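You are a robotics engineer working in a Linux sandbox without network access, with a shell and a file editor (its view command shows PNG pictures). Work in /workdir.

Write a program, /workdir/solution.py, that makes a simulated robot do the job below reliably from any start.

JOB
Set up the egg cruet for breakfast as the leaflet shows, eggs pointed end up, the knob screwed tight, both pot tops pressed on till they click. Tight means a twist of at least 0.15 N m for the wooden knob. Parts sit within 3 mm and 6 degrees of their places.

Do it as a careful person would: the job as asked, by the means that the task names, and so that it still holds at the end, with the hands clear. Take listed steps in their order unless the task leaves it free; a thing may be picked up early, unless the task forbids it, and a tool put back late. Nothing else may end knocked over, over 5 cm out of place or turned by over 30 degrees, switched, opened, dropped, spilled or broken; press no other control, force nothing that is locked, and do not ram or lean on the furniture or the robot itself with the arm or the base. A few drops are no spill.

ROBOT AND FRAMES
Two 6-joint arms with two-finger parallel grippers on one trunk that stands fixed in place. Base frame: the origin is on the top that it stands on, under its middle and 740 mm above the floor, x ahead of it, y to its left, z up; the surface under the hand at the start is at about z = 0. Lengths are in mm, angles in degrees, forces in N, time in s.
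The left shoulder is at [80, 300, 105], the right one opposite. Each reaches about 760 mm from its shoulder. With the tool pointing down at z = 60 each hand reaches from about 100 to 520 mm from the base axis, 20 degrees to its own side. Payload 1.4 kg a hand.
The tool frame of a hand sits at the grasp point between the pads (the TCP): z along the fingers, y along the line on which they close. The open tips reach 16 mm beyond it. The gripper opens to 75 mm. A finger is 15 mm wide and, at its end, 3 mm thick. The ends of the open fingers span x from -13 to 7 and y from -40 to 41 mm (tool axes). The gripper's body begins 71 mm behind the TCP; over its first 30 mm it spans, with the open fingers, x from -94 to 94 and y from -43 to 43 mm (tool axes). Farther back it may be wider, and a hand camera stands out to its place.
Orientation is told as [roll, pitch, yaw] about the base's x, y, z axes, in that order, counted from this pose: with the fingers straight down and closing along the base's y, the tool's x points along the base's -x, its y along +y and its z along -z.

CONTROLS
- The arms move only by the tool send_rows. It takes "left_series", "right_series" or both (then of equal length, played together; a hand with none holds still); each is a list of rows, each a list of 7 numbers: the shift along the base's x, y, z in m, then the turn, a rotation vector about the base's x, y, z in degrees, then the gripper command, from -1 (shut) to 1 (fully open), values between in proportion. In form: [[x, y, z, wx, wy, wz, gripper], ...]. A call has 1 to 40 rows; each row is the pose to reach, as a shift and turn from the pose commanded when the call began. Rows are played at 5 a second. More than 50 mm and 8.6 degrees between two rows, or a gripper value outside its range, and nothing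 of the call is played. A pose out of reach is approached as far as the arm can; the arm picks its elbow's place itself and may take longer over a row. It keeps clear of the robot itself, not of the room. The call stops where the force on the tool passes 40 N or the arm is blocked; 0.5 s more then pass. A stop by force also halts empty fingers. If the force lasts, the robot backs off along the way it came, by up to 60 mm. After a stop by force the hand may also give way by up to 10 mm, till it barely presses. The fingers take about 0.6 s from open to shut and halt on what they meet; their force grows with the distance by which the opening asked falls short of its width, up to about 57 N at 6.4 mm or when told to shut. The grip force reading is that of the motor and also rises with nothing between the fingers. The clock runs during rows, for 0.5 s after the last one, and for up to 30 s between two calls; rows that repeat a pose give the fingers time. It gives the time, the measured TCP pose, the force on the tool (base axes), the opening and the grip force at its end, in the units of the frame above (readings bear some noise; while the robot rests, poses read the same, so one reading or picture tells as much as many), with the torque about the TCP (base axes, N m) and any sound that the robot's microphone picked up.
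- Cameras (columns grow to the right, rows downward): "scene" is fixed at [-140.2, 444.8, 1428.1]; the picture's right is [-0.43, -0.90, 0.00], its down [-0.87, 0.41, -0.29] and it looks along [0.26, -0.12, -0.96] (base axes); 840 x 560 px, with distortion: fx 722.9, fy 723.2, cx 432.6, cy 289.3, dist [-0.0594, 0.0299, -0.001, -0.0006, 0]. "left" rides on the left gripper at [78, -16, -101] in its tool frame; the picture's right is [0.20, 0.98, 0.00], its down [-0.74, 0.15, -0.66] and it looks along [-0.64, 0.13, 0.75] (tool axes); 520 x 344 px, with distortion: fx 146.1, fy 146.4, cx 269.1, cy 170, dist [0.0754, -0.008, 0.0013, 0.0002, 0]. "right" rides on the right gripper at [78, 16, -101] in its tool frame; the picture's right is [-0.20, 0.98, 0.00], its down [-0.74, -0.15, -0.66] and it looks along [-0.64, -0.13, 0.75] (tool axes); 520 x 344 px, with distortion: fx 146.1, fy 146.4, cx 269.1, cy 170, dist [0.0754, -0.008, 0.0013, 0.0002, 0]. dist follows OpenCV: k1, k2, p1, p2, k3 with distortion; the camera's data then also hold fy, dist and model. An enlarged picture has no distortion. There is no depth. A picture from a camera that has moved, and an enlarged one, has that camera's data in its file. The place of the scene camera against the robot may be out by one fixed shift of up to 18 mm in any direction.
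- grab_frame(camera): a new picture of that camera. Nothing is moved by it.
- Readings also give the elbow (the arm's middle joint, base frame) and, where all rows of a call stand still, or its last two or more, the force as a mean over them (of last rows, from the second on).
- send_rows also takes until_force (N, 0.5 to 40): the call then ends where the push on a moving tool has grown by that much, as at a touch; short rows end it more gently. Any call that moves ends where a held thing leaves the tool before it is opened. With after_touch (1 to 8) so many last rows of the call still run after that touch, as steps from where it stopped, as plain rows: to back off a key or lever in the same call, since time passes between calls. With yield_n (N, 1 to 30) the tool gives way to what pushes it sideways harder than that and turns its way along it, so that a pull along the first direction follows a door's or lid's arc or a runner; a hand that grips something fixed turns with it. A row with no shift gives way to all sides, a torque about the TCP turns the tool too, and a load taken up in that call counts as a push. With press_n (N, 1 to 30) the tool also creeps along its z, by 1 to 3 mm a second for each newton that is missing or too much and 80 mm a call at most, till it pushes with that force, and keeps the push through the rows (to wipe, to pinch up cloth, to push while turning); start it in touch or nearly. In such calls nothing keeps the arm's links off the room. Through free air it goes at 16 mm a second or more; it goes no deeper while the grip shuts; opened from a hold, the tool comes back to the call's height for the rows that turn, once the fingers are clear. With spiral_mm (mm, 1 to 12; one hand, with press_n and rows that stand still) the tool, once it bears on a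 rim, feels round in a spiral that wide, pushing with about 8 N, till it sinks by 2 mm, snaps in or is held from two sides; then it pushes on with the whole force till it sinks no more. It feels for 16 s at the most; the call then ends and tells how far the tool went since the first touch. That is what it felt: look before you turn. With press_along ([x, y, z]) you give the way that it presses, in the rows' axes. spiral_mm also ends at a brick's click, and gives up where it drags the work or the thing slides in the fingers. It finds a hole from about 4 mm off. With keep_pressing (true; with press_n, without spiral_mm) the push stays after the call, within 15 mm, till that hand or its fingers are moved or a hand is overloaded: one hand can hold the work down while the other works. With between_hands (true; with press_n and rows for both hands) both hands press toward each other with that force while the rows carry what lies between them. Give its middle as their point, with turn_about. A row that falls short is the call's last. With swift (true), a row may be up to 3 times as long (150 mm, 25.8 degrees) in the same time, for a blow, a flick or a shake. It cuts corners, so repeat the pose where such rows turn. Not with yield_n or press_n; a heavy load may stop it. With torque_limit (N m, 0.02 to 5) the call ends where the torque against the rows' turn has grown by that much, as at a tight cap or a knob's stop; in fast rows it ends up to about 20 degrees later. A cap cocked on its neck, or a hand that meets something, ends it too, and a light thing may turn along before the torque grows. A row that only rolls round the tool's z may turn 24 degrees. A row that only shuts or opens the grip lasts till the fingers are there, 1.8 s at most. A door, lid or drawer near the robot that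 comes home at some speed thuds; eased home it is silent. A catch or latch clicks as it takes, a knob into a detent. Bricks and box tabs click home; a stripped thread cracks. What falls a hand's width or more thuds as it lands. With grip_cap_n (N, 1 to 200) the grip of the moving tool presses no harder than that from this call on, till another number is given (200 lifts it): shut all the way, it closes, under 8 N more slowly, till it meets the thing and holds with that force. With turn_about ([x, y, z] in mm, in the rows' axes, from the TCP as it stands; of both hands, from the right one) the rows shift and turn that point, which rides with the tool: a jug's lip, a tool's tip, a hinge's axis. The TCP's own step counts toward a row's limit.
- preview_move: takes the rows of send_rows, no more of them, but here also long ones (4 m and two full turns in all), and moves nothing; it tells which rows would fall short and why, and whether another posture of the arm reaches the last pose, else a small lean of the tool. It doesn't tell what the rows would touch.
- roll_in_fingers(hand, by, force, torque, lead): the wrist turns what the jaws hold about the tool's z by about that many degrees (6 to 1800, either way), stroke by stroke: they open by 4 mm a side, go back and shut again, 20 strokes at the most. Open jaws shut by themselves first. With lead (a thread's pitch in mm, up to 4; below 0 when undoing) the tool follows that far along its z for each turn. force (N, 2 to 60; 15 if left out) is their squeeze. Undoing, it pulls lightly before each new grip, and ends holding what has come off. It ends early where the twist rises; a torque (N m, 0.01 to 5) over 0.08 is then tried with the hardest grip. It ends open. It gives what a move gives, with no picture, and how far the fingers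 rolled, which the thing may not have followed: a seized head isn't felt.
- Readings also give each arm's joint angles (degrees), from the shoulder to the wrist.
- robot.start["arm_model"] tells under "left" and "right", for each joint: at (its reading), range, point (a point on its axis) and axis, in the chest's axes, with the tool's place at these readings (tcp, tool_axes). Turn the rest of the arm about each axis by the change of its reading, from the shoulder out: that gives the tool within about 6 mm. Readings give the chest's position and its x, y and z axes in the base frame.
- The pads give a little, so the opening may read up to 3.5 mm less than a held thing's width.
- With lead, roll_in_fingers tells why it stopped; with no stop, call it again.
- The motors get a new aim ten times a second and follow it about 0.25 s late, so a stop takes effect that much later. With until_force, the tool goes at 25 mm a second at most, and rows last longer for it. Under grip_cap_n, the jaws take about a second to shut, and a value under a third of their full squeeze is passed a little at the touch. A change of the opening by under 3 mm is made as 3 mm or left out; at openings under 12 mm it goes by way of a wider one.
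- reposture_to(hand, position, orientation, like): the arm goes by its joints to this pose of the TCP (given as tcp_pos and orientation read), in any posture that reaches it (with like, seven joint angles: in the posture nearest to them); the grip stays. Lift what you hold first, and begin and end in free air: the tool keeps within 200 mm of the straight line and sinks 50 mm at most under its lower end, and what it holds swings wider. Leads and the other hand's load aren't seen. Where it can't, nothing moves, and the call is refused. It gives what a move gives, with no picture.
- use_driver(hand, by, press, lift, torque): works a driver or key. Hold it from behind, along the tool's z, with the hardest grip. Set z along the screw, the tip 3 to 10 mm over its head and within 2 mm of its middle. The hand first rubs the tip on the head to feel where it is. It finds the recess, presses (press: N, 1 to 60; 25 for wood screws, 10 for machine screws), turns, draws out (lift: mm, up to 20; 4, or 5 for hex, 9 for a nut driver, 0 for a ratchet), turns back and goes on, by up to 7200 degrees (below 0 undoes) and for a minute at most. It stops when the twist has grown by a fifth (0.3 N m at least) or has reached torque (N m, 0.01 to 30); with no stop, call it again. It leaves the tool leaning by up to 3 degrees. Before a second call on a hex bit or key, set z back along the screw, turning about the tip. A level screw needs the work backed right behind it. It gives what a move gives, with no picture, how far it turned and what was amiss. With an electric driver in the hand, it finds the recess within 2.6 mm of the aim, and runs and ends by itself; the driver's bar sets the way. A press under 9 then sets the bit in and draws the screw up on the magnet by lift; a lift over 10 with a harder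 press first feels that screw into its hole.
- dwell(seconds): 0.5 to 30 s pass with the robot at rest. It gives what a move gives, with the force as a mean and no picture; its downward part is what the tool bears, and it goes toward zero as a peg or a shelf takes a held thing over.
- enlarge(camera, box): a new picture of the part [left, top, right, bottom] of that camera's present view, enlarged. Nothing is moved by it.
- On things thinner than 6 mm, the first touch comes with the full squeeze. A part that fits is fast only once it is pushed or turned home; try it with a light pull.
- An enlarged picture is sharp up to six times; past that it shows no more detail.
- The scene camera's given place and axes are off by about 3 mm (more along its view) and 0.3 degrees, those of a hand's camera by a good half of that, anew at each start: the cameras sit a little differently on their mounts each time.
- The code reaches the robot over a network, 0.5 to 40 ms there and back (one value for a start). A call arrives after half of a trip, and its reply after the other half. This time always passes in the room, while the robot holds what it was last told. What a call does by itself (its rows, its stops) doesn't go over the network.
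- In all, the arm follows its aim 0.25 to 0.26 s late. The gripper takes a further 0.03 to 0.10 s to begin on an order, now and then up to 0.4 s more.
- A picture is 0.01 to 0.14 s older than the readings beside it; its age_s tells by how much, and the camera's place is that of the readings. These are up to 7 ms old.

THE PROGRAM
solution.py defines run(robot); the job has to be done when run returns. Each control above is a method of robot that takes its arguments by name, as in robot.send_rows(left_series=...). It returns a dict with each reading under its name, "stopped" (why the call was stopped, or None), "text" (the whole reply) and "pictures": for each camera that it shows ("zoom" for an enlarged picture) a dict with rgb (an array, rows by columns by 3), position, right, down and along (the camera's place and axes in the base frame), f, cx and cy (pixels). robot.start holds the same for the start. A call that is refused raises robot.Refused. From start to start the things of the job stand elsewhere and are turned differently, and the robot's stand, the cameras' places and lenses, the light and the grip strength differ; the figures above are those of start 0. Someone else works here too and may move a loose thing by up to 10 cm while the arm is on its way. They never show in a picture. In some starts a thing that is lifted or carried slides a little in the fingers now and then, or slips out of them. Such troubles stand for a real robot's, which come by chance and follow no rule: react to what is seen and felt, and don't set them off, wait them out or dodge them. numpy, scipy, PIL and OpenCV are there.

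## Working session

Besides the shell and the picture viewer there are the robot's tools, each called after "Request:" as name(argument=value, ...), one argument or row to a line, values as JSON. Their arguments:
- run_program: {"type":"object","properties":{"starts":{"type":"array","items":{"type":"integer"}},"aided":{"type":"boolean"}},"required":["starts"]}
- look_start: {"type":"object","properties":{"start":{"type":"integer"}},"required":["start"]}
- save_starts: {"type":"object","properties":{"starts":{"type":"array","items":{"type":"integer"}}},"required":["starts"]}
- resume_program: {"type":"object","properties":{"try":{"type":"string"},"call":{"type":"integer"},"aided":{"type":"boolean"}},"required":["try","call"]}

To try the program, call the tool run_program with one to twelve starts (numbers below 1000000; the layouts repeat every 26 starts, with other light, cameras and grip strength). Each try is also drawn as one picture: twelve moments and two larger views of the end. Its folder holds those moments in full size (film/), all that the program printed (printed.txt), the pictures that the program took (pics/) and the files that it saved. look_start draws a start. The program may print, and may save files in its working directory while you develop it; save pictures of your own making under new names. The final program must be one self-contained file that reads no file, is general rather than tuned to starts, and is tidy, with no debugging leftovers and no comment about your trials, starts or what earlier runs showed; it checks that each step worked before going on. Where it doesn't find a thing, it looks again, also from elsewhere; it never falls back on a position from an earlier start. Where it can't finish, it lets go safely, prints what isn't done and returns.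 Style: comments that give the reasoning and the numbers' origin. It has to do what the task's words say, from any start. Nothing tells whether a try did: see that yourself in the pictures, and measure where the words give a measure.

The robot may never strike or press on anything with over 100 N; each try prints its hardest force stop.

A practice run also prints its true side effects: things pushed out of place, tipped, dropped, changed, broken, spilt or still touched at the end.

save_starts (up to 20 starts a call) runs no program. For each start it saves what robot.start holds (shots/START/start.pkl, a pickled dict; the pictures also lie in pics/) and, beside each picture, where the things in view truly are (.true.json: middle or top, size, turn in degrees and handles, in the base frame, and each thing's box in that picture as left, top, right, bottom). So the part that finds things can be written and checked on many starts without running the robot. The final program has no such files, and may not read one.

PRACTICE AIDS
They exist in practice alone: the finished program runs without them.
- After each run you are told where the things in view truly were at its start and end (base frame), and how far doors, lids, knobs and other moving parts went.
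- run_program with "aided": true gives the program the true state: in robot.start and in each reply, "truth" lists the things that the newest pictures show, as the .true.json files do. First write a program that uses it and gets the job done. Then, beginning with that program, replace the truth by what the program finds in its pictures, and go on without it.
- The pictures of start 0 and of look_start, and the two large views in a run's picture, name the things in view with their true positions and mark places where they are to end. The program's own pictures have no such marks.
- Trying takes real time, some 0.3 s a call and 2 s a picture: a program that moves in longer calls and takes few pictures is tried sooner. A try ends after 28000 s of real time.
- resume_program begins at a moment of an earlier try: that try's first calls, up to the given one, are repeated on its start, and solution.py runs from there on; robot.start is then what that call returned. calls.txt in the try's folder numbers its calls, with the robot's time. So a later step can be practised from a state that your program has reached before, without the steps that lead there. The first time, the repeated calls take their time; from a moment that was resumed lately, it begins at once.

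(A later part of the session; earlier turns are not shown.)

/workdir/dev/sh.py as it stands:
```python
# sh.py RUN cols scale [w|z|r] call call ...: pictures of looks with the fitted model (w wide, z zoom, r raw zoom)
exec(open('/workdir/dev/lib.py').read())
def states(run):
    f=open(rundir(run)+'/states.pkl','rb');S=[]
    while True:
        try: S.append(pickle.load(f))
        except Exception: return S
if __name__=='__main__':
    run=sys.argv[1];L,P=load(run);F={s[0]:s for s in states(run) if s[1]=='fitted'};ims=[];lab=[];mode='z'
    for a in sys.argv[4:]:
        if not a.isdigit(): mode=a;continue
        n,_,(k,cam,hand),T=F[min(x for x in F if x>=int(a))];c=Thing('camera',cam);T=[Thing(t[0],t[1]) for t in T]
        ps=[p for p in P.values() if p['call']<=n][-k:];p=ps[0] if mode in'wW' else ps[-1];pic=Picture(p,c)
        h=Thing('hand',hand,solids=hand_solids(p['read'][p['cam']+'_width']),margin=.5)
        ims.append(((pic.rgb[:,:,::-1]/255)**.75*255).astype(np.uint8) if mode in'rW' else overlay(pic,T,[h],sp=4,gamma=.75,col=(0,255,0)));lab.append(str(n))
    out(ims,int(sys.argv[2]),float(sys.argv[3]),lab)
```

```bash
cd /workdir && export OMP_NUM_THREADS=1; cat dev/tip.py; awk '$1>=917 && $1<=964' runs/025_start31/say.txt | cut -c1-110| sed 's/  */ /g'; echo; awk '$1>=900 && $1<=961' runs/025_start36/say.txt | cut -c1-110| sed 's/  */ /g'
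```

```text
# tip.py RUN calls...: the held spoon's tip, in a window fixed to the hand
__name__='x'
exec(open('/workdir/dev/sh.py').read())
run=sys.argv[1];L,P=load(run);F={s[0]:s for s in states(run) if s[1]=='fitted'};ims=[];ims2=[];lab=[];c0=None
for a in sys.argv[2:]:
    n,_,(k,cam,hand),T=F[min(x for x in F if x>=int(a))];c=Thing('camera',cam);T=[Thing(t[0],t[1]) for t in T]
    p=[p for p in P.values() if p['call']<=n][-1];pic=Picture(p,c)
    sp=min([t for t in T if t.kind=='spoon'],key=lambda t:norm(t.world([0,0,90])-hand[:3,3]))
    if c0 is None: v=c.local(sp.p);c0=v[:2]/v[2]
    f=1600.;u=(grid(range(240),range(200))[:,::-1]-(100,120))/f+c0
    m=(u*pic.f+pic.centre).reshape(240,200,2).astype(np.float32)
    rgb=cv2.remap(pic.rgb,m,None,cv2.INTER_CUBIC)
    v=Picture(dict(rgb=rgb,f=f,cx=100.5-c0[0]*f,cy=120.5-c0[1]*f),c)
    ims.append(((rgb[:,:,::-1]/255)**.75*255).astype(np.uint8));ims2.append(overlay(v,T,[],sp=4,gamma=.75,col=(0,255,0)));lab.append('%d z%.1f'%(n,sp.p[2]))
out(ims+ims2,len(ims),1,lab+lab)
918 look left 0.51 cam [-0.75 0.72 2.47 -0.17 0.15 0.28] base0.31/69 column0.34/32 salt0.25/19
918 held 0.59 0.68 [-0.18 0.34 0.28 -1.12 -0.11 -1.36] 21.1
918 travel left 2 [-22. 11. 77. 81. -35. -81.]
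921 look left 0.54 cam [1.5 0.09 0.75 0.1 0.25 0.26]
921 held 0.55 0.54 [-0. -0.08 -0.22 -0.16 -0.06 -0.27] 21.1
921 steer [-0.69 -1.4 0.06 0.02 0.1 -0.11]
924 look left 0.55 cam [ 0.6 1.49 0.12 0.01 -0.02 0.08]
924 held 0.55 0.55 [-0.07 -0.05 -0.16 0.19 -0.11 0.36] 21.1
924 steer [ 0.84 2.04 -0.69 -0.1 0.27 -0.06]
927 look left 0.55 cam [ 0.22 0.49 0.11 -0.05 0.02 0.03]
927 held 0.56 0.53 [ 1.27 -0.27 -0.94 0.25 1.28 0.02] 21.1
927 steer [ 0.35 -0.68 -0.92 -0.04 -0. -0.1 ]
928 sink 68.07 73.02 [-1.3 0.5 1.5] 
929 sink 61.07 72.85 [-2.2 2.1 2. ] 
930 sink 61.07 73.03 [ 1.5 -0.2 7. ] SHAKEN
933 look left 0.54 cam [-0.26 -1.15 0.12 -0.03 -0.04 -0.2 ]
933 held 0.51 0.57 [ 2.31 -0.23 -1.88 0.84 1.82 1.07] 21.1
936 look left 0.55 cam [ 0.96 0.7 -0.6 0.04 0. 0.08] salt0.26/14 silver0.32/14
936 held 0.50 0.55 [ 2.12 -0.16 -1.85 0.3 1.56 0.31] 21.1
936 steer [ 0.98 -1.03 0.73 3.13 3.23 -0.73]
939 look left 0.55 cam [ 0.06 0.55 0.27 -0.04 0.06 -0.03]
939 held 0.54 0.56 [ 0.21 -0.13 -0. 0.05 0.25 -0.05] 21.1
939 steer [ 1.53 4.1 -1.45 1.07 -0.11 0.25]
942 look left 0.55 cam [ 0.26 -0.18 0.12 0.03 -0.11 0.03]
942 held 0.57 0.55 [ 0.55 -0.13 -0.33 0.33 0.69 0.27] 21.1
942 steer [ 0.47 0.3 -1.11 0.17 -0.1 0.61]
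943 sink 67.88 73.15 [-2.7 0.2 0.1] 
944 sink 60.88 72.89 [-3.2 0.9 2.6] 
945 sink 60.88 73.08 [ 3.1 -1.3 7.5] SHAKEN
948 look left 0.56 cam [-0.18 0.25 0.26 -0.05 0.01 -0.08]
948 held 0.50 0.53 [ 2.31 -0.13 -1.88 0.68 1.7 0.87] 21.1
951 look left 0.55 cam [ 0.38 -0.18 -0.1 0.05 -0.01 -0.06]
951 held 0.48 0.54 [ 1.72 0.01 -1.42 0.26 1.12 0.43] 21.1
951 steer [ 0.99 -1.49 0.62 2.5 3.08 -0.54]
954 look left 0.56 cam [ 0.09 -0.46 -0.56 -0. 0.13 -0.05]
954 held 0.54 0.55 [-0.2 -0.05 0.22 0.03 -0.19 0.04] 21.1
954 steer [-0.29 1.6 -1.08 0.47 0.37 -0.08]
957 look left 0.55 cam [ 0.26 0.37 0.21 -0.03 -0.08 0.01]
957 held 0.57 0.54 [ 1.3 -0.31 -0.8 -0.32 1.22 -0.78] 21.1
957 steer [ 0.38 0.52 0.06 0.02 -0.1 0.43]
958 sink 69.05 72.98 [-2.2 0.5 -1.6] 
959 sink 62.05 72.94 [2. 1.7 5. ] 
960 sink 62.05 72.92 [ 1.6 -0.3 6.2] SHAKEN
963 look left 0.55 cam [ 0.13 -0.36 0. -0.06 -0.01 -0.02]
963 held 0.52 0.55 [ 2.07 -0.06 -1.76 0.47 1.76 0.5 ] 21.1
964 TROUBLE the spoon does not go in
964 MOVE spoon left 12.25 [363. 105. 103.] to [322. 79. 30.] lean 37 yaw -4 RELAY
964 travel left 3 [-46. -13. 87. 73. 19. 25.]

903 look right 0.65 cam [ 3.26 -2.65 0.56 -0.32 0.15 0.01]
903 held 0.64 0.68 [ 0.09 0.16 -0.22 -0.85 -0.24 -1.51] 21.2
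903 travel right 2 [51. 27. 56. 67. 18. 33.]
906 look right 0.62 cam [ 2.78 -2.98 0.09 -0.22 0.05 0.15] silver0.30/15
906 held 0.66 0.66 [ 0.09 0.19 0.07 -0.2 0.09 -0.12] 21.2
906 steer [ 0.1 -0.08 -1.83 0.05 0.01 0.74]
909 look right 0.62 cam [-1.66 1.46 -0.67 -0.05 0.05 0.31] silver0.32/19
909 held 0.61 0.59 [ 0.56 0.11 -0.36 -0.17 0.59 -0.07] 21.2
909 steer [-4.96 3.54 -2.9 -0.32 0.42 0.5 ]
912 look right 0.61 cam [ 0.14 -0.16 0.09 0.01 0.01 -0.11] silver0.32/15
912 held 0.63 0.64 [ 0.63 0.22 -0.58 -0.36 0.62 -0.31] 21.2
912 steer [ 0.68 -0.93 0.09 -0.31 -0.08 -0.19]
915 look right 0.61 cam [ 0.06 -0.06 -0.13 -0.05 0.02 -0.03] silver0.30/15
915 held 0.64 0.65 [ 0.53 0.15 -0.45 -0.23 0.54 -0.18] 21.2
915 steer [ 0.17 -0.71 -0.26 0.24 -0.06 -0.01]
916 sink 68.73 73.08 [-2.9 -3.7 -3.1] 
917 sink 61.73 72.3 [-2.5 -3. -1.7] 
918 sink 54.73 71.53 [-6.4 -7.2 -2. ] 
919 sink 54.73 71.83 [1.3 1.1 5. ] SHAKEN
922 look right 0.62 cam [ 0.74 -0.44 0.69 0.11 -0.09 -0.18]
922 held 0.57 0.65 [ 2.43 0.11 -1.69 -0.12 1.79 -0.16] 21.2
925 look right 0.63 cam [-0.04 -0.02 -0.39 -0.02 -0.05 -0.01]
925 held 0.60 0.66 [ 2.45 0.31 -1.58 0.29 2.05 0.91] 21.2
925 steer [ 1.03 -0.81 2.27 -5.73 3.63 -1.4 ]
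928 look right 0.63 cam [-1.05 0.5 -0.09 -0.01 0.11 0.15] silver0.31/14
928 held 0.62 0.63 [-0.13 -0.21 0.17 0.14 -0.28 -0.07] 21.2
928 steer [-1.05 -0.26 -3.61 -0.68 0.02 0.09]
931 look right 0.63 cam [ 0.55 -0.25 -0.3 -0.06 0.04 -0.08]
931 held 0.63 0.65 [ 0.19 0.01 -0.2 -0.44 0.2 -0.79] 21.2
931 steer [ 0.13 -0.97 -0.45 -1.08 0.43 0.47]
934 look right 0.63 cam [-0.94 0.13 0.52 0.02 -0.02 0.1 ] silver0.34/13
934 held 0.59 0.67 [-0.63 -0.15 0.41 -0.4 -0.53 -0.85] 21.2
934 steer [-1.3 -0.85 0.1 -0.15 -0.07 0.11]
937 look right 0.63 cam [ 0.11 -0.13 -0.3 -0.05 0.02 -0.05]
937 held 0.58 0.62 [-1.14 -0.21 0.7 -0.54 -0.95 -1.17] 21.2
937 steer [-0.26 0.77 0.75 0.31 -0.13 0.09]
938 sink 69.75 73.04 [-0.8 0.6 -0.8] 
939 sink 62.75 71.97 [-2.2 -3.4 0.8] 
940 sink 55.75 71.89 [-0.7 -0.3 4. ] 
941 sink 55.75 72.1 [3.2 2.1 6.3] SHAKEN
944 look right 0.61 cam [ 1.54 -0.76 0.5 0.12 -0.05 -0.19]
944 held 0.65 0.65 [ 0.26 -0.1 -0.37 0.18 0.03 0.08] 21.2
947 look right 0.61 cam [-0.83 0.55 0.18 -0.06 -0.07 0.01]
947 held 0.66 0.67 [ 0.22 -0.01 -0.25 0.17 0.04 0.19] 21.2
947 steer [ 2.85 0.72 1.88 -3.42 2.79 -0.44]
950 look right 0.62 cam [-0.23 0.19 -0.81 -0.05 0.08 0.15] silver0.33/13
950 held 0.63 0.66 [ 0.28 0.01 -0.21 -0.32 0.1 -0.54] 21.2
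950 steer [-1.04 -1.63 -3.86 -0.78 0.51 0.51]
953 look right 0.62 cam [-0.46 -0.01 0.35 0. 0.05 0.01] silver0.35/14
953 held 0.67 0.65 [ 0.79 0.14 -0.42 -0.21 0.73 -0.11] 21.2
953 steer [-0.28 0.31 0.82 0.11 -0.31 0.13]
954 sink 69.82 73.31 [-3. -2.7 -2.2] 
955 sink 62.82 72.57 [-0.3 1.1 2.9] 
956 sink 55.82 72.08 [-5.8 -7.8 -2.9] 
957 sink 55.82 72.28 [0.5 1.7 4.7] SHAKEN
960 look right 0.59 cam [ 0.61 -0.9 0.21 -0.06 0.02 -0.14] column0.31/92
960 held 0.59 0.65 [ 1.22 0.16 -1.06 -0.4 0.92 -0.46] 21.2
961 TROUBLE the spoon does not go in
961 MOVE spoon right 21.18 [336. 71. 103.] to [336. 68. 30.] lean 33 yaw 3 RELAY
961 travel right 2 [50. 30. 51. 70. 19. 34.]
```

```bash
cd /workdir && ls && wc -l src/*.py && cat src/i_job.py
```

```text
dev
pics
runs
shots
solution.py
src
start0
   142 src/a_kin.py
   255 src/b_shapes.py
   218 src/c_vision.py
   168 src/d_arm.py
   111 src/e_scene.py
   371 src/f_bench.py
   176 src/g_plan.py
   113 src/h_scout.py
   375 src/i_job.py
  1929 total
# ---------------------------------------------------------------- the job

class Job(Scout):
    def open_steps(self):
        """What is left to do, in the leaflet's order: the name, the parts not yet in place and their empty seats."""
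        for name, seats in self.steps():
            empty = [s for s in seats if all(t.seat != s for t in self.all(name))]
            if empty or (name == "knob" and not self.tight):
                yield name, [t for t in self.all(name) if t.seat not in seats], empty

    def free_spots(self, relief, radius):
        """A dozen places, far apart, with room around them. The table surely reaches between the trays and the arms."""
        known = [t.world(grid(*extent(t.kind).T)) for t in self.all("tray") + self.all("base")]
        outline = Hull(np.vstack(known + [grid((60, 130), (-300, 300), (0, 10))]))
        cells = self.floor(TABLE[(outline.distance(TABLE + 5 * Z) < 0) & (TABLE[:, 0] > 130)])
        cells = cells[(relief.gap(cells, round(radius)) > -1.5) & (cells[:, 2] < PLATE)]
        spots = sorted(cells, key=lambda c: norm(c - (230, 0, 0)))[:1]
        while 0 < len(spots) < min(14, len(cells)):
            spots.append(cells[np.argmax(cKDTree(spots).query(cells)[0])])
        return spots

    def relays(self, thing, relief):
        """Where a part may wait while the hand takes a new grip or the other hand takes over."""
        kind = thing.kind
        yaws = {"egg": (), "spoon": (), "gallery": (0.0, 45.0)}.get(kind, (0.0,))
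        poses = [frame(spot) @ turn(Z, yaw) for yaw in yaws for spot in self.free_spots(relief, size_of(kind)[0] / 2 + 16)]
        if tilt_of(thing.pose) > 30 and kind in ROUND:
            # The wrist can't stand a part up from every side, so it may first have to be laid another way round.
            poses += [frame(spot) @ turn(Z, 45.0 * k) @ resting(kind, LYING[kind][0])
                      for spot in self.free_spots(relief, size_of(kind)[2] / 2 + 22)[:6] for k in range(8)]
        return [Seat(self.table, pose) for pose in poses] + self.racks(thing)

    def steer(self, arm, target, detail, within):
        """Looks and corrects till the held part, or else the tool, is at target().

        Each correction lands only within half a millimetre or so; after several, a little more must do.
        """
        for attempt in range(8):
            self.look(arm, detail())
            self.check(arm)
            offset = arm.in_hand if arm.held else np.eye(4)
            miss = change(target(), arm.tool @ offset)
            say("  steer", miss)  #DEV
            if max(norm(miss[:2]), abs(miss[2]) / 2, norm(miss[3:]) / 2) < within + 0.2 * attempt:
                return
            arm.settle(target() @ inv(offset))
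        raise Trouble(f"the {arm.hand} hand does not come to its mark")

    def check(self, arm):
        if arm.held and arm.width < 1.0:
            raise Slipped(f"the {arm.held.name} has slipped out")
        if arm.held and arm.held.count > 30 and arm.held.score < 0.3:
            raise Trouble(f"the {arm.held.name} has slid in the fingers")
        if self.missing:
            raise Lost(f"the {self.missing[0].name} is not where it was")

    def pick(self, move):
        arm, thing, grip, kind = move.arm, move.thing, move.grip, move.thing.kind

        def detail():
            return carry(arm.tool @ arm.in_hand if arm.held else thing.pose, thing.skin(4.0))

        self.park(self.other(arm))
        arm.jaws = opening_for(kind, grip, 8.0)
        self.travel(arm, arm.joints(shift(Z, rise_for(kind)) @ thing.pose @ grip))
        for loose in [thing.root] + [thing] * bool(thing.doubt.any()):
            loose.doubt = np.maximum(loose.doubt, resting_doubt(loose, 1.5))
        self.steer(arm, lambda: shift(Z, rise_for(kind)) @ thing.pose @ grip, detail, 3.5)
        arm.settle(shift(Z, 0.5) @ thing.pose @ grip)
        self.steer(arm, lambda: shift(Z, 0.5) @ thing.pose @ grip, detail, 0.8 if kind == "egg" else 1.0)
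        say("  thing", thing.name, thing.score, thing.count, thing.p)  #DEV
        arm.set_jaws(0.0, grip_cap_n=GRIPS[kind].squeeze)
        say("  shut", arm.width, arm.reply[arm.hand + "_gripper_force"], change(thing.pose @ grip, arm.tool), arm.force)  #DEV
        if not max(width_at(kind, grip) - 7, 0.9) < arm.width < width_at(kind, grip) + 3:
            raise Trouble(f"the fingers did not close on the {thing.name}")
        seat, thing.seat = self.perch(thing), None
        arm.held, arm.in_hand, arm.album = thing, inv(arm.tool) @ thing.pose, []
        heights = np.linspace(0, seat.depth + HOVER + 2, int(seat.depth / 7) + 4)[1:]
        arm.play(arm.joints(drawn_out(arm, seat, best_slant(arm, kind, seat, thing.pose @ grip)[0], heights) @ arm.tool))
        if kind == "spoon":
            # Loosely held it could follow its hole; now its long handle must not lever it round.
            arm.set_jaws(0.0, grip_cap_n=45)
        self.look(arm, detail())
        self.check(arm)
        say("  lifted", arm.width, "tilt", tilt_of(thing.pose), arm.force)  #DEV

    def place(self, move):
        arm, thing, seat, kind = move.arm, move.thing, move.seat, move.thing.kind
        spin = yaw_of(move.grip_there @ arm.in_hand)
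        spin = spin if kind in ROUND else 90.0 * round(spin / 90.0)
        points, slant = thing.skin(4.0), best_slant(arm, kind, seat, seat.pose @ turn(Z, spin) @ inv(arm.in_hand))[0]

        def goal(height=0.0):
            return drawn_out(arm, seat, slant, height) @ seat.pose @ turn(Z, spin)

        def hover(height):
            if tilt_of(move.grip_there @ arm.in_hand) > 8:
                raise Trouble(f"the {thing.name} has turned in the fingers")
            return goal(seat.depth + height)

        def detail():
            return np.r_[carry(arm.tool @ arm.in_hand, points), carry(goal(max(seat.depth - 20, -5)), points[points[:, 2] < 12])]

        self.park(self.other(arm))
        corners = way_to(self, arm, arm.joints(hover(HOVER) @ inv(arm.in_hand)))
        if len(corners) > 2 and norm(change(*arm.tool_at(corners[-2:]))[:2]) < 120:
            # A look before going down among the other parts: they may have been moved meanwhile.
            self.follow(arm, corners[:-1])
            self.look(arm, carry(arm.tool @ arm.in_hand, points))
            self.check(arm)
            corners = way_to(self, arm, arm.joints(hover(HOVER) @ inv(arm.in_hand)))
        self.follow(arm, corners)
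        # An egg is let go just over its seat, so that the fingertips stay off the rim; the others stop on a catch or thread.
        short = {"egg": 3.0, "top": 1.5, "knob": 6.0}.get(kind, 0.0) * (seat is move.goal)
        for _ in range(3):
            self.steer(arm, lambda: hover(HOVER), detail, 7.0)
            arm.settle(hover(4.5) @ inv(arm.in_hand))
            self.steer(arm, lambda: hover(4.0), detail, 0.7 if seat.depth else 1.5)
            self.robot.state(self, "bring", "hovering")  #DEV
            arm.heard = ""
            if self.sink(arm, lambda height: goal(short + height), seat.depth - short, 5.0 if kind == "egg" else 2.0):
                break
            self.look(arm, detail())
            if thing.p[2] < goal(short + 2.0)[2, 3]:
                break
            arm.rise(goal(seat.depth + HOVER + 2)[2, 3] - thing.p[2])
            arm.album = []
        else:
            raise Trouble(f"the {thing.name} does not go in")
        if seat is move.goal and kind == "top":
            self.snap(arm)
        if seat is move.goal and kind == "knob":
            self.twist(arm, 100.0, 8.0)
        arm.set_jaws(arm.width + 13.0)
        thing.pose = shift(Z, short if kind == "knob" else 0.0) @ seat.pose @ turn(Z, 0.0 if kind in ROUND else spin)
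        arm.held, thing.seat = None, seat if seat.depth else None
        arm.rise(rise_for(kind), 8.0)
        self.inspect(arm, thing)

    def sink(self, arm, way, depth, enough=2.0):
        """Lowers the held part along way(height), pressing with a few newtons at most. Says if it got low `enough`."""
        def height():
            return (arm.tool @ arm.in_hand - way(0.0))[2, 3]

        aimed, patience, shaken = height(), 2.5 + 2.5 * arm.give(), not depth
        while height() > 0.7:
            if height() - aimed < patience:
                step = min(height() + 1.5, 7.0 if height() > depth - 6 else 4.0 if height() - aimed > 4 else 18.0)
                # While the part is still free, the step takes the last correction along.
                arm.line(way(height() - step) @ (inv(arm.in_hand) if aimed > depth else inv(way(height())) @ arm.tool), 4.0)
                aimed -= step
            elif shaken or height() < enough:
                break
            else:
                # Caught on a rim: small widening circles let it find the opening.
                angles = np.arange(1, 19) * np.pi / 3
                circles = np.c_[np.cos(angles), np.sin(angles), 0 * angles] * (1.0 + angles[:, None] / 7)
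                arm.play(arm.joints(frame(np.r_[circles, np.zeros((1, 3))]) @ arm.tool))
                shaken = True
            say("  sink", aimed, height(), arm.force, "SHAKEN" * (shaken and depth > 0))  #DEV
        reached = height() < enough
        if height() - aimed > 4.0:
            arm.rise(height() - aimed - 3.0)
        return reached

    def snap(self, arm):
        """Presses a top harder and harder till it clicks; a catch takes up to 25 N, and the robot stops at 40."""
        arm.set_jaws(0.0, grip_cap_n=50)
        load = 0.0
        while load < 36 and not arm.clicked:
            arm.bear(4.0)
            load += 4.0
            say("  press", load, arm.tool[:3, 3], arm.force)  #DEV
        if load and not arm.reply["stopped"]:
            arm.bear(-load)

    def inspect(self, arm, thing):
        """Measures how a part that was just let go sits. If it is askew, it counts as loose again."""
        expected = inv(thing.root.pose) @ thing.pose if thing.seat else thing.pose
        thing.doubt = np.array([1.5, 1.5, 1.5, 2, 2, 0 if thing.kind in ROUND else 3])
        pictures, screens = self.look(arm, thing.world(thing.skin(4.0)))
        self.check(arm)
        if thing.score < 0.45:
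            thing.doubt = np.array([4, 4, 4, 6, 6, 0 if thing.kind in ROUND else 8.0])
            hunt(pictures, thing, screens + self.things)
        expected = thing.root.pose @ expected if thing.seat else expected
        off, slant = middle_of(thing.kind, thing.pose) - middle_of(thing.kind, expected), tilt_of(thing.pose)
        say("  PLACED", thing.name, thing.score, thing.count, off, slant, yaw_of(inv(expected) @ thing.pose))  #DEV
        thing.doubt = resting_doubt(thing, 1.0)
        unsnapped = thing.kind == "top" and thing.seat and not arm.clicked and off[2] > 0.5
        if thing.seat and thing.count > 30 and (norm(off) > 3.0 or slant > 6.0 or unsnapped):
            thing.seat = Seat(thing.seat.host, inv(thing.seat.host.pose) @ thing.pose, thing.seat.depth)
            raise Trouble(f"the {thing.name} does not sit right")
        # A seat holds a round part to half a millimetre, which is better than the pictures tell.
        snug = bool(thing.seat) and thing.kind in ROUND
        thing.pose, thing.doubt = frame(off * (1, 1, 0) * (not snug)) @ expected, thing.doubt * (not snug)

    def twist(self, arm, most, stride):
        """Turns the gripped knob clockwise about the rod, as far as the arm can. Returns the angle and whether it stalled.

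        The torque reading wanders by 0.1 N m while the knob runs free, so twice the 0.15 N m asked for is the limit.
        """
        start, axis, angles = arm.tool, frame(self.one("base").p), stride * np.arange(1, min(int(most / stride), 20) + 1)
        q = arm.joints(shift(Z, -angles / 360) @ axis @ turn(Z, -angles) @ inv(axis) @ start)
        free = arm.play(q[np.cumprod(arm.slack(q) > 2) > 0], torque_limit=0.32)
        return -change(start, arm.tool)[5], not free

    def tighten(self):
        """Screws the knob down stroke by stroke. Its height, 1 mm less for each turn, shows whether it follows."""
        knob, base = self.one("knob"), self.one("base")

        def hold(arm, lean, headings):
            x, y, _ = base.p - arm.foot[:3, 3]
            return frame(np.r_[base.p[:2], knob.p[2]]) @ grip_pose("knob", np.degrees(np.arctan2(y, x)) + headings, lean)

        def half_stroke(arm, lean):
            able = (posture_costs(arm, arm.joints(hold(arm, lean, np.outer((1, -1), range(4, 81, 4))))) < 1.4).all(0)
            above = arm.joints(shift(Z, rise_for("knob")) @ hold(arm, lean, 0.0))
            return 4.0 * np.cumprod(able).sum() * np.isfinite(posture_costs(arm, above))

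        def swing(heading):
            now = wrap(yaw_of(arm.tool) - yaw_of(hold(arm, lean, 0.0)))
            arm.play(arm.joints(hold(arm, lean, np.linspace(now, heading, int(abs(heading - now) / 8) + 2)[1:])))

        def detail():
            return knob.world(knob.skin(4.0))

        arm, lean = max(itertools.product(self.arms, range(0, 50, 5)), key=lambda c: half_stroke(*c) - 0.1 * c[1])
        half = half_stroke(arm, lean)
        self.robot.state(self, "bring", "tighten")  #DEV
        say("TIGHTEN", arm.hand, lean, half)  #DEV
        self.busy = (arm, hold(arm, lean, 0.0))
        self.park(self.other(arm))
        arm.jaws = 42.0
        self.travel(arm, arm.joints(shift(Z, rise_for("knob")) @ hold(arm, lean, 0.0)))
        self.steer(arm, lambda: shift(Z, rise_for("knob")) @ hold(arm, lean, 0.0), detail, 3.5)
        arm.settle(hold(arm, lean, 0.0))
        record, turned, stalled = [], 0.0, False
        while not self.tight:
            swing(half)
            knob.doubt = np.array([0, 0, 1.5, 0, 0, 0])
            self.steer(arm, lambda: hold(arm, lean, half), detail, 1.8)
            home = knob.p[2] < KNOB_HOME + 1.0
            record.append((turned, knob.p[2]))
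            earlier = [height for angle, height in record if angle < turned - 500]
            stuck = len(record) > 70 or (earlier and earlier[-1] - knob.p[2] < 0.5)
            if stuck and not home:
                raise Trouble("the knob does not go down")
            # At 40 N the pads slip at about 0.5 N m: far more than is asked for, too little to strip the thread.
            arm.set_jaws(0.0, grip_cap_n=40)
            arm.bear(2.0)
            proof = stalled and home
            angle, stalled = self.twist(arm, *((45.0, 3.0) if proof else (2 * half, 8.0)))
            say("  stroke", knob.p[2], knob.score, turned, angle, stalled, arm.torque, yaw_of(base.pose))  #DEV
            turned += angle
            self.tight = bool((proof and stalled) or stuck)
            arm.set_jaws(42.0)
        swing(0.0)
        arm.rise(rise_for("knob"), 8.0)

    def bring(self, things, seats):
        """Fills one of the seats: the hardest first, while there is most room, with the part that suits it best."""
        things = [t for t in things if any(arm.held is t for arm in self.arms)] or things
        for arm in self.arms:
            if arm.held and arm.held not in things:
                self.put_down(arm)
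        moves = [min((plan(self, thing, seat) for thing in things), key=lambda m: m.cost) for seat in seats]
        move = max(moves, key=lambda m: m.cost if np.isfinite(m.cost) else -1)
        for _ in range(6):
            self.robot.state(self, "bring", move.thing.name)  #DEV
            say("MOVE", move.thing.name, move.arm.hand, move.cost, move.thing.p.round(), "to", move.seat.pose[:3, 3].round(), "lean", round(np.degrees(np.arctan2(-move.grip[2,0],-move.grip[2,2]))), "yaw", round(yaw_of(move.grip)), "" if move.seat is move.goal else "RELAY")  #DEV
            if np.isinf(move.cost):
                for arm in self.arms:
                    if arm.held:
                        self.put_down(arm)
                raise Trouble(f"no hand can bring the {move.thing.name} to its place")
            if not move.arm.held:
                self.busy = (move.arm, move.thing.pose @ move.grip)
                self.pick(move)
            self.busy = (move.arm, move.seat.pose @ move.grip_there)
            self.place(move)
            if move.seat == move.goal:
                return
            move = plan(self, move.thing, move.goal)
        raise Trouble(f"the {move.thing.name} gets no nearer to its place")

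    def put_down(self, arm):
        """Lowers whatever is in the hand onto a free spot till it touches, however it is held, and lets go."""
        thing, self.busy = arm.held, (arm, arm.tool)
        spots = self.free_spots(Relief([t for t in self.things if t is not thing] + [self.stand]), 45)
        x, y, z = min(spots, key=lambda s: abs(norm(s - arm.foot[:3, 3]) - 280), default=(170, 0, 0))
        heading = np.degrees(np.arctan2(y - arm.foot[1, 3], x - arm.foot[0, 3]))
        self.travel(arm, arm.joints(frame((x, y, z + size_of(thing.kind).max() + 25)) @ aim(heading, 10.0)))
        arm.in_hand = np.eye(4)
        self.sink(arm, lambda height: shift(Z, z + 19 + height), 0.0)
        self.let_go(arm)
        raise Lost(f"the {thing.name} had to be put down")

    def let_go(self, arm):
        width = arm.width
        if arm.held:
            arm.held.pose, width = arm.tool @ arm.in_hand, max(width, width_at(arm.held.kind, inv(arm.in_hand)))
            self.lose(arm.held)
        arm.held = None
        if arm.jaws == 0:
            arm.set_jaws(width + 13.0)
        self.withdraw(arm)

    def withdraw(self, arm):
        """Straight up out of whatever the hand is in, as far as it easily goes."""
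        heights = np.arange(0.0, max(190 - arm.tool[2, 3], 1), 10)
        able = np.cumprod(arm.slack(arm.joints(shift(Z, heights) @ arm.tool)) > 1).sum()
        if able > 1:
            arm.rise(heights[able - 1])

    def recover(self, trouble):
        """Gets the hand clear, remembers not to try just the same again, and finds what has gone astray."""
        (arm, tool), self.busy = self.busy, (None, None)
        if arm and not isinstance(trouble, (Lost, Slipped)):
            self.shunned.append((arm.hand, tool))
        arm = next((a for a in self.arms if a.held), arm)
        if arm:
            if arm.held and not isinstance(trouble, Slipped):
                self.withdraw(arm)
                if arm.held.score < 0.3:
                    self.put_down(arm)
            else:
                self.let_go(arm)
        if self.missing or isinstance(trouble, Lost):
            self.survey(arm)

    def assemble(self):
        for arm in self.arms:
            # The hands start lower than the tallest things, so they first rise where they are.
            arm.play(rows_along([arm.q, posture(arm.q[0], norm(chain(arm.q)[-1][:2, 3]), 200.0)]))
        self.work(Lost())

    def work(self, trouble):
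        setbacks = 0
        while setbacks < 8:
            try:
                if trouble:
                    self.recover(trouble)
                trouble = None
                _, things, seats = next(self.open_steps(), (None, None, None))
                if things is None:
                    return
                if seats:
                    self.bring(things, seats)
                else:
                    self.tighten()
                setbacks = max(setbacks - 2, 0)
            except (Trouble, self.robot.Refused) as error:
                say("TROUBLE", error)  #DEV
                print("Setback:", error)
                trouble, setbacks = error, setbacks + (4 if isinstance(error, Hopeless) else 1)

    def finish(self):
        """Leaves both hands empty and clear, and says what is not done."""
        for arm in sorted(self.arms, key=lambda a: a.tool[2, 3]):
            for action in [self.put_down] * bool(arm.held and arm.width >= 1.0) + [self.let_go, self.park]:
                try:
                    action(arm)
                except (Trouble, self.robot.Refused):
                    continue
        undone = [f"{len(seats)} x {name}" if seats else "tightening the knob" for name, _, seats in self.open_steps()]
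        print("Not done: " + ", ".join(undone) if undone else "The cruet is set up.")


def run(robot):
    job = Job(robot)
    try:
        job.assemble()
    finally:
        job.finish()
```

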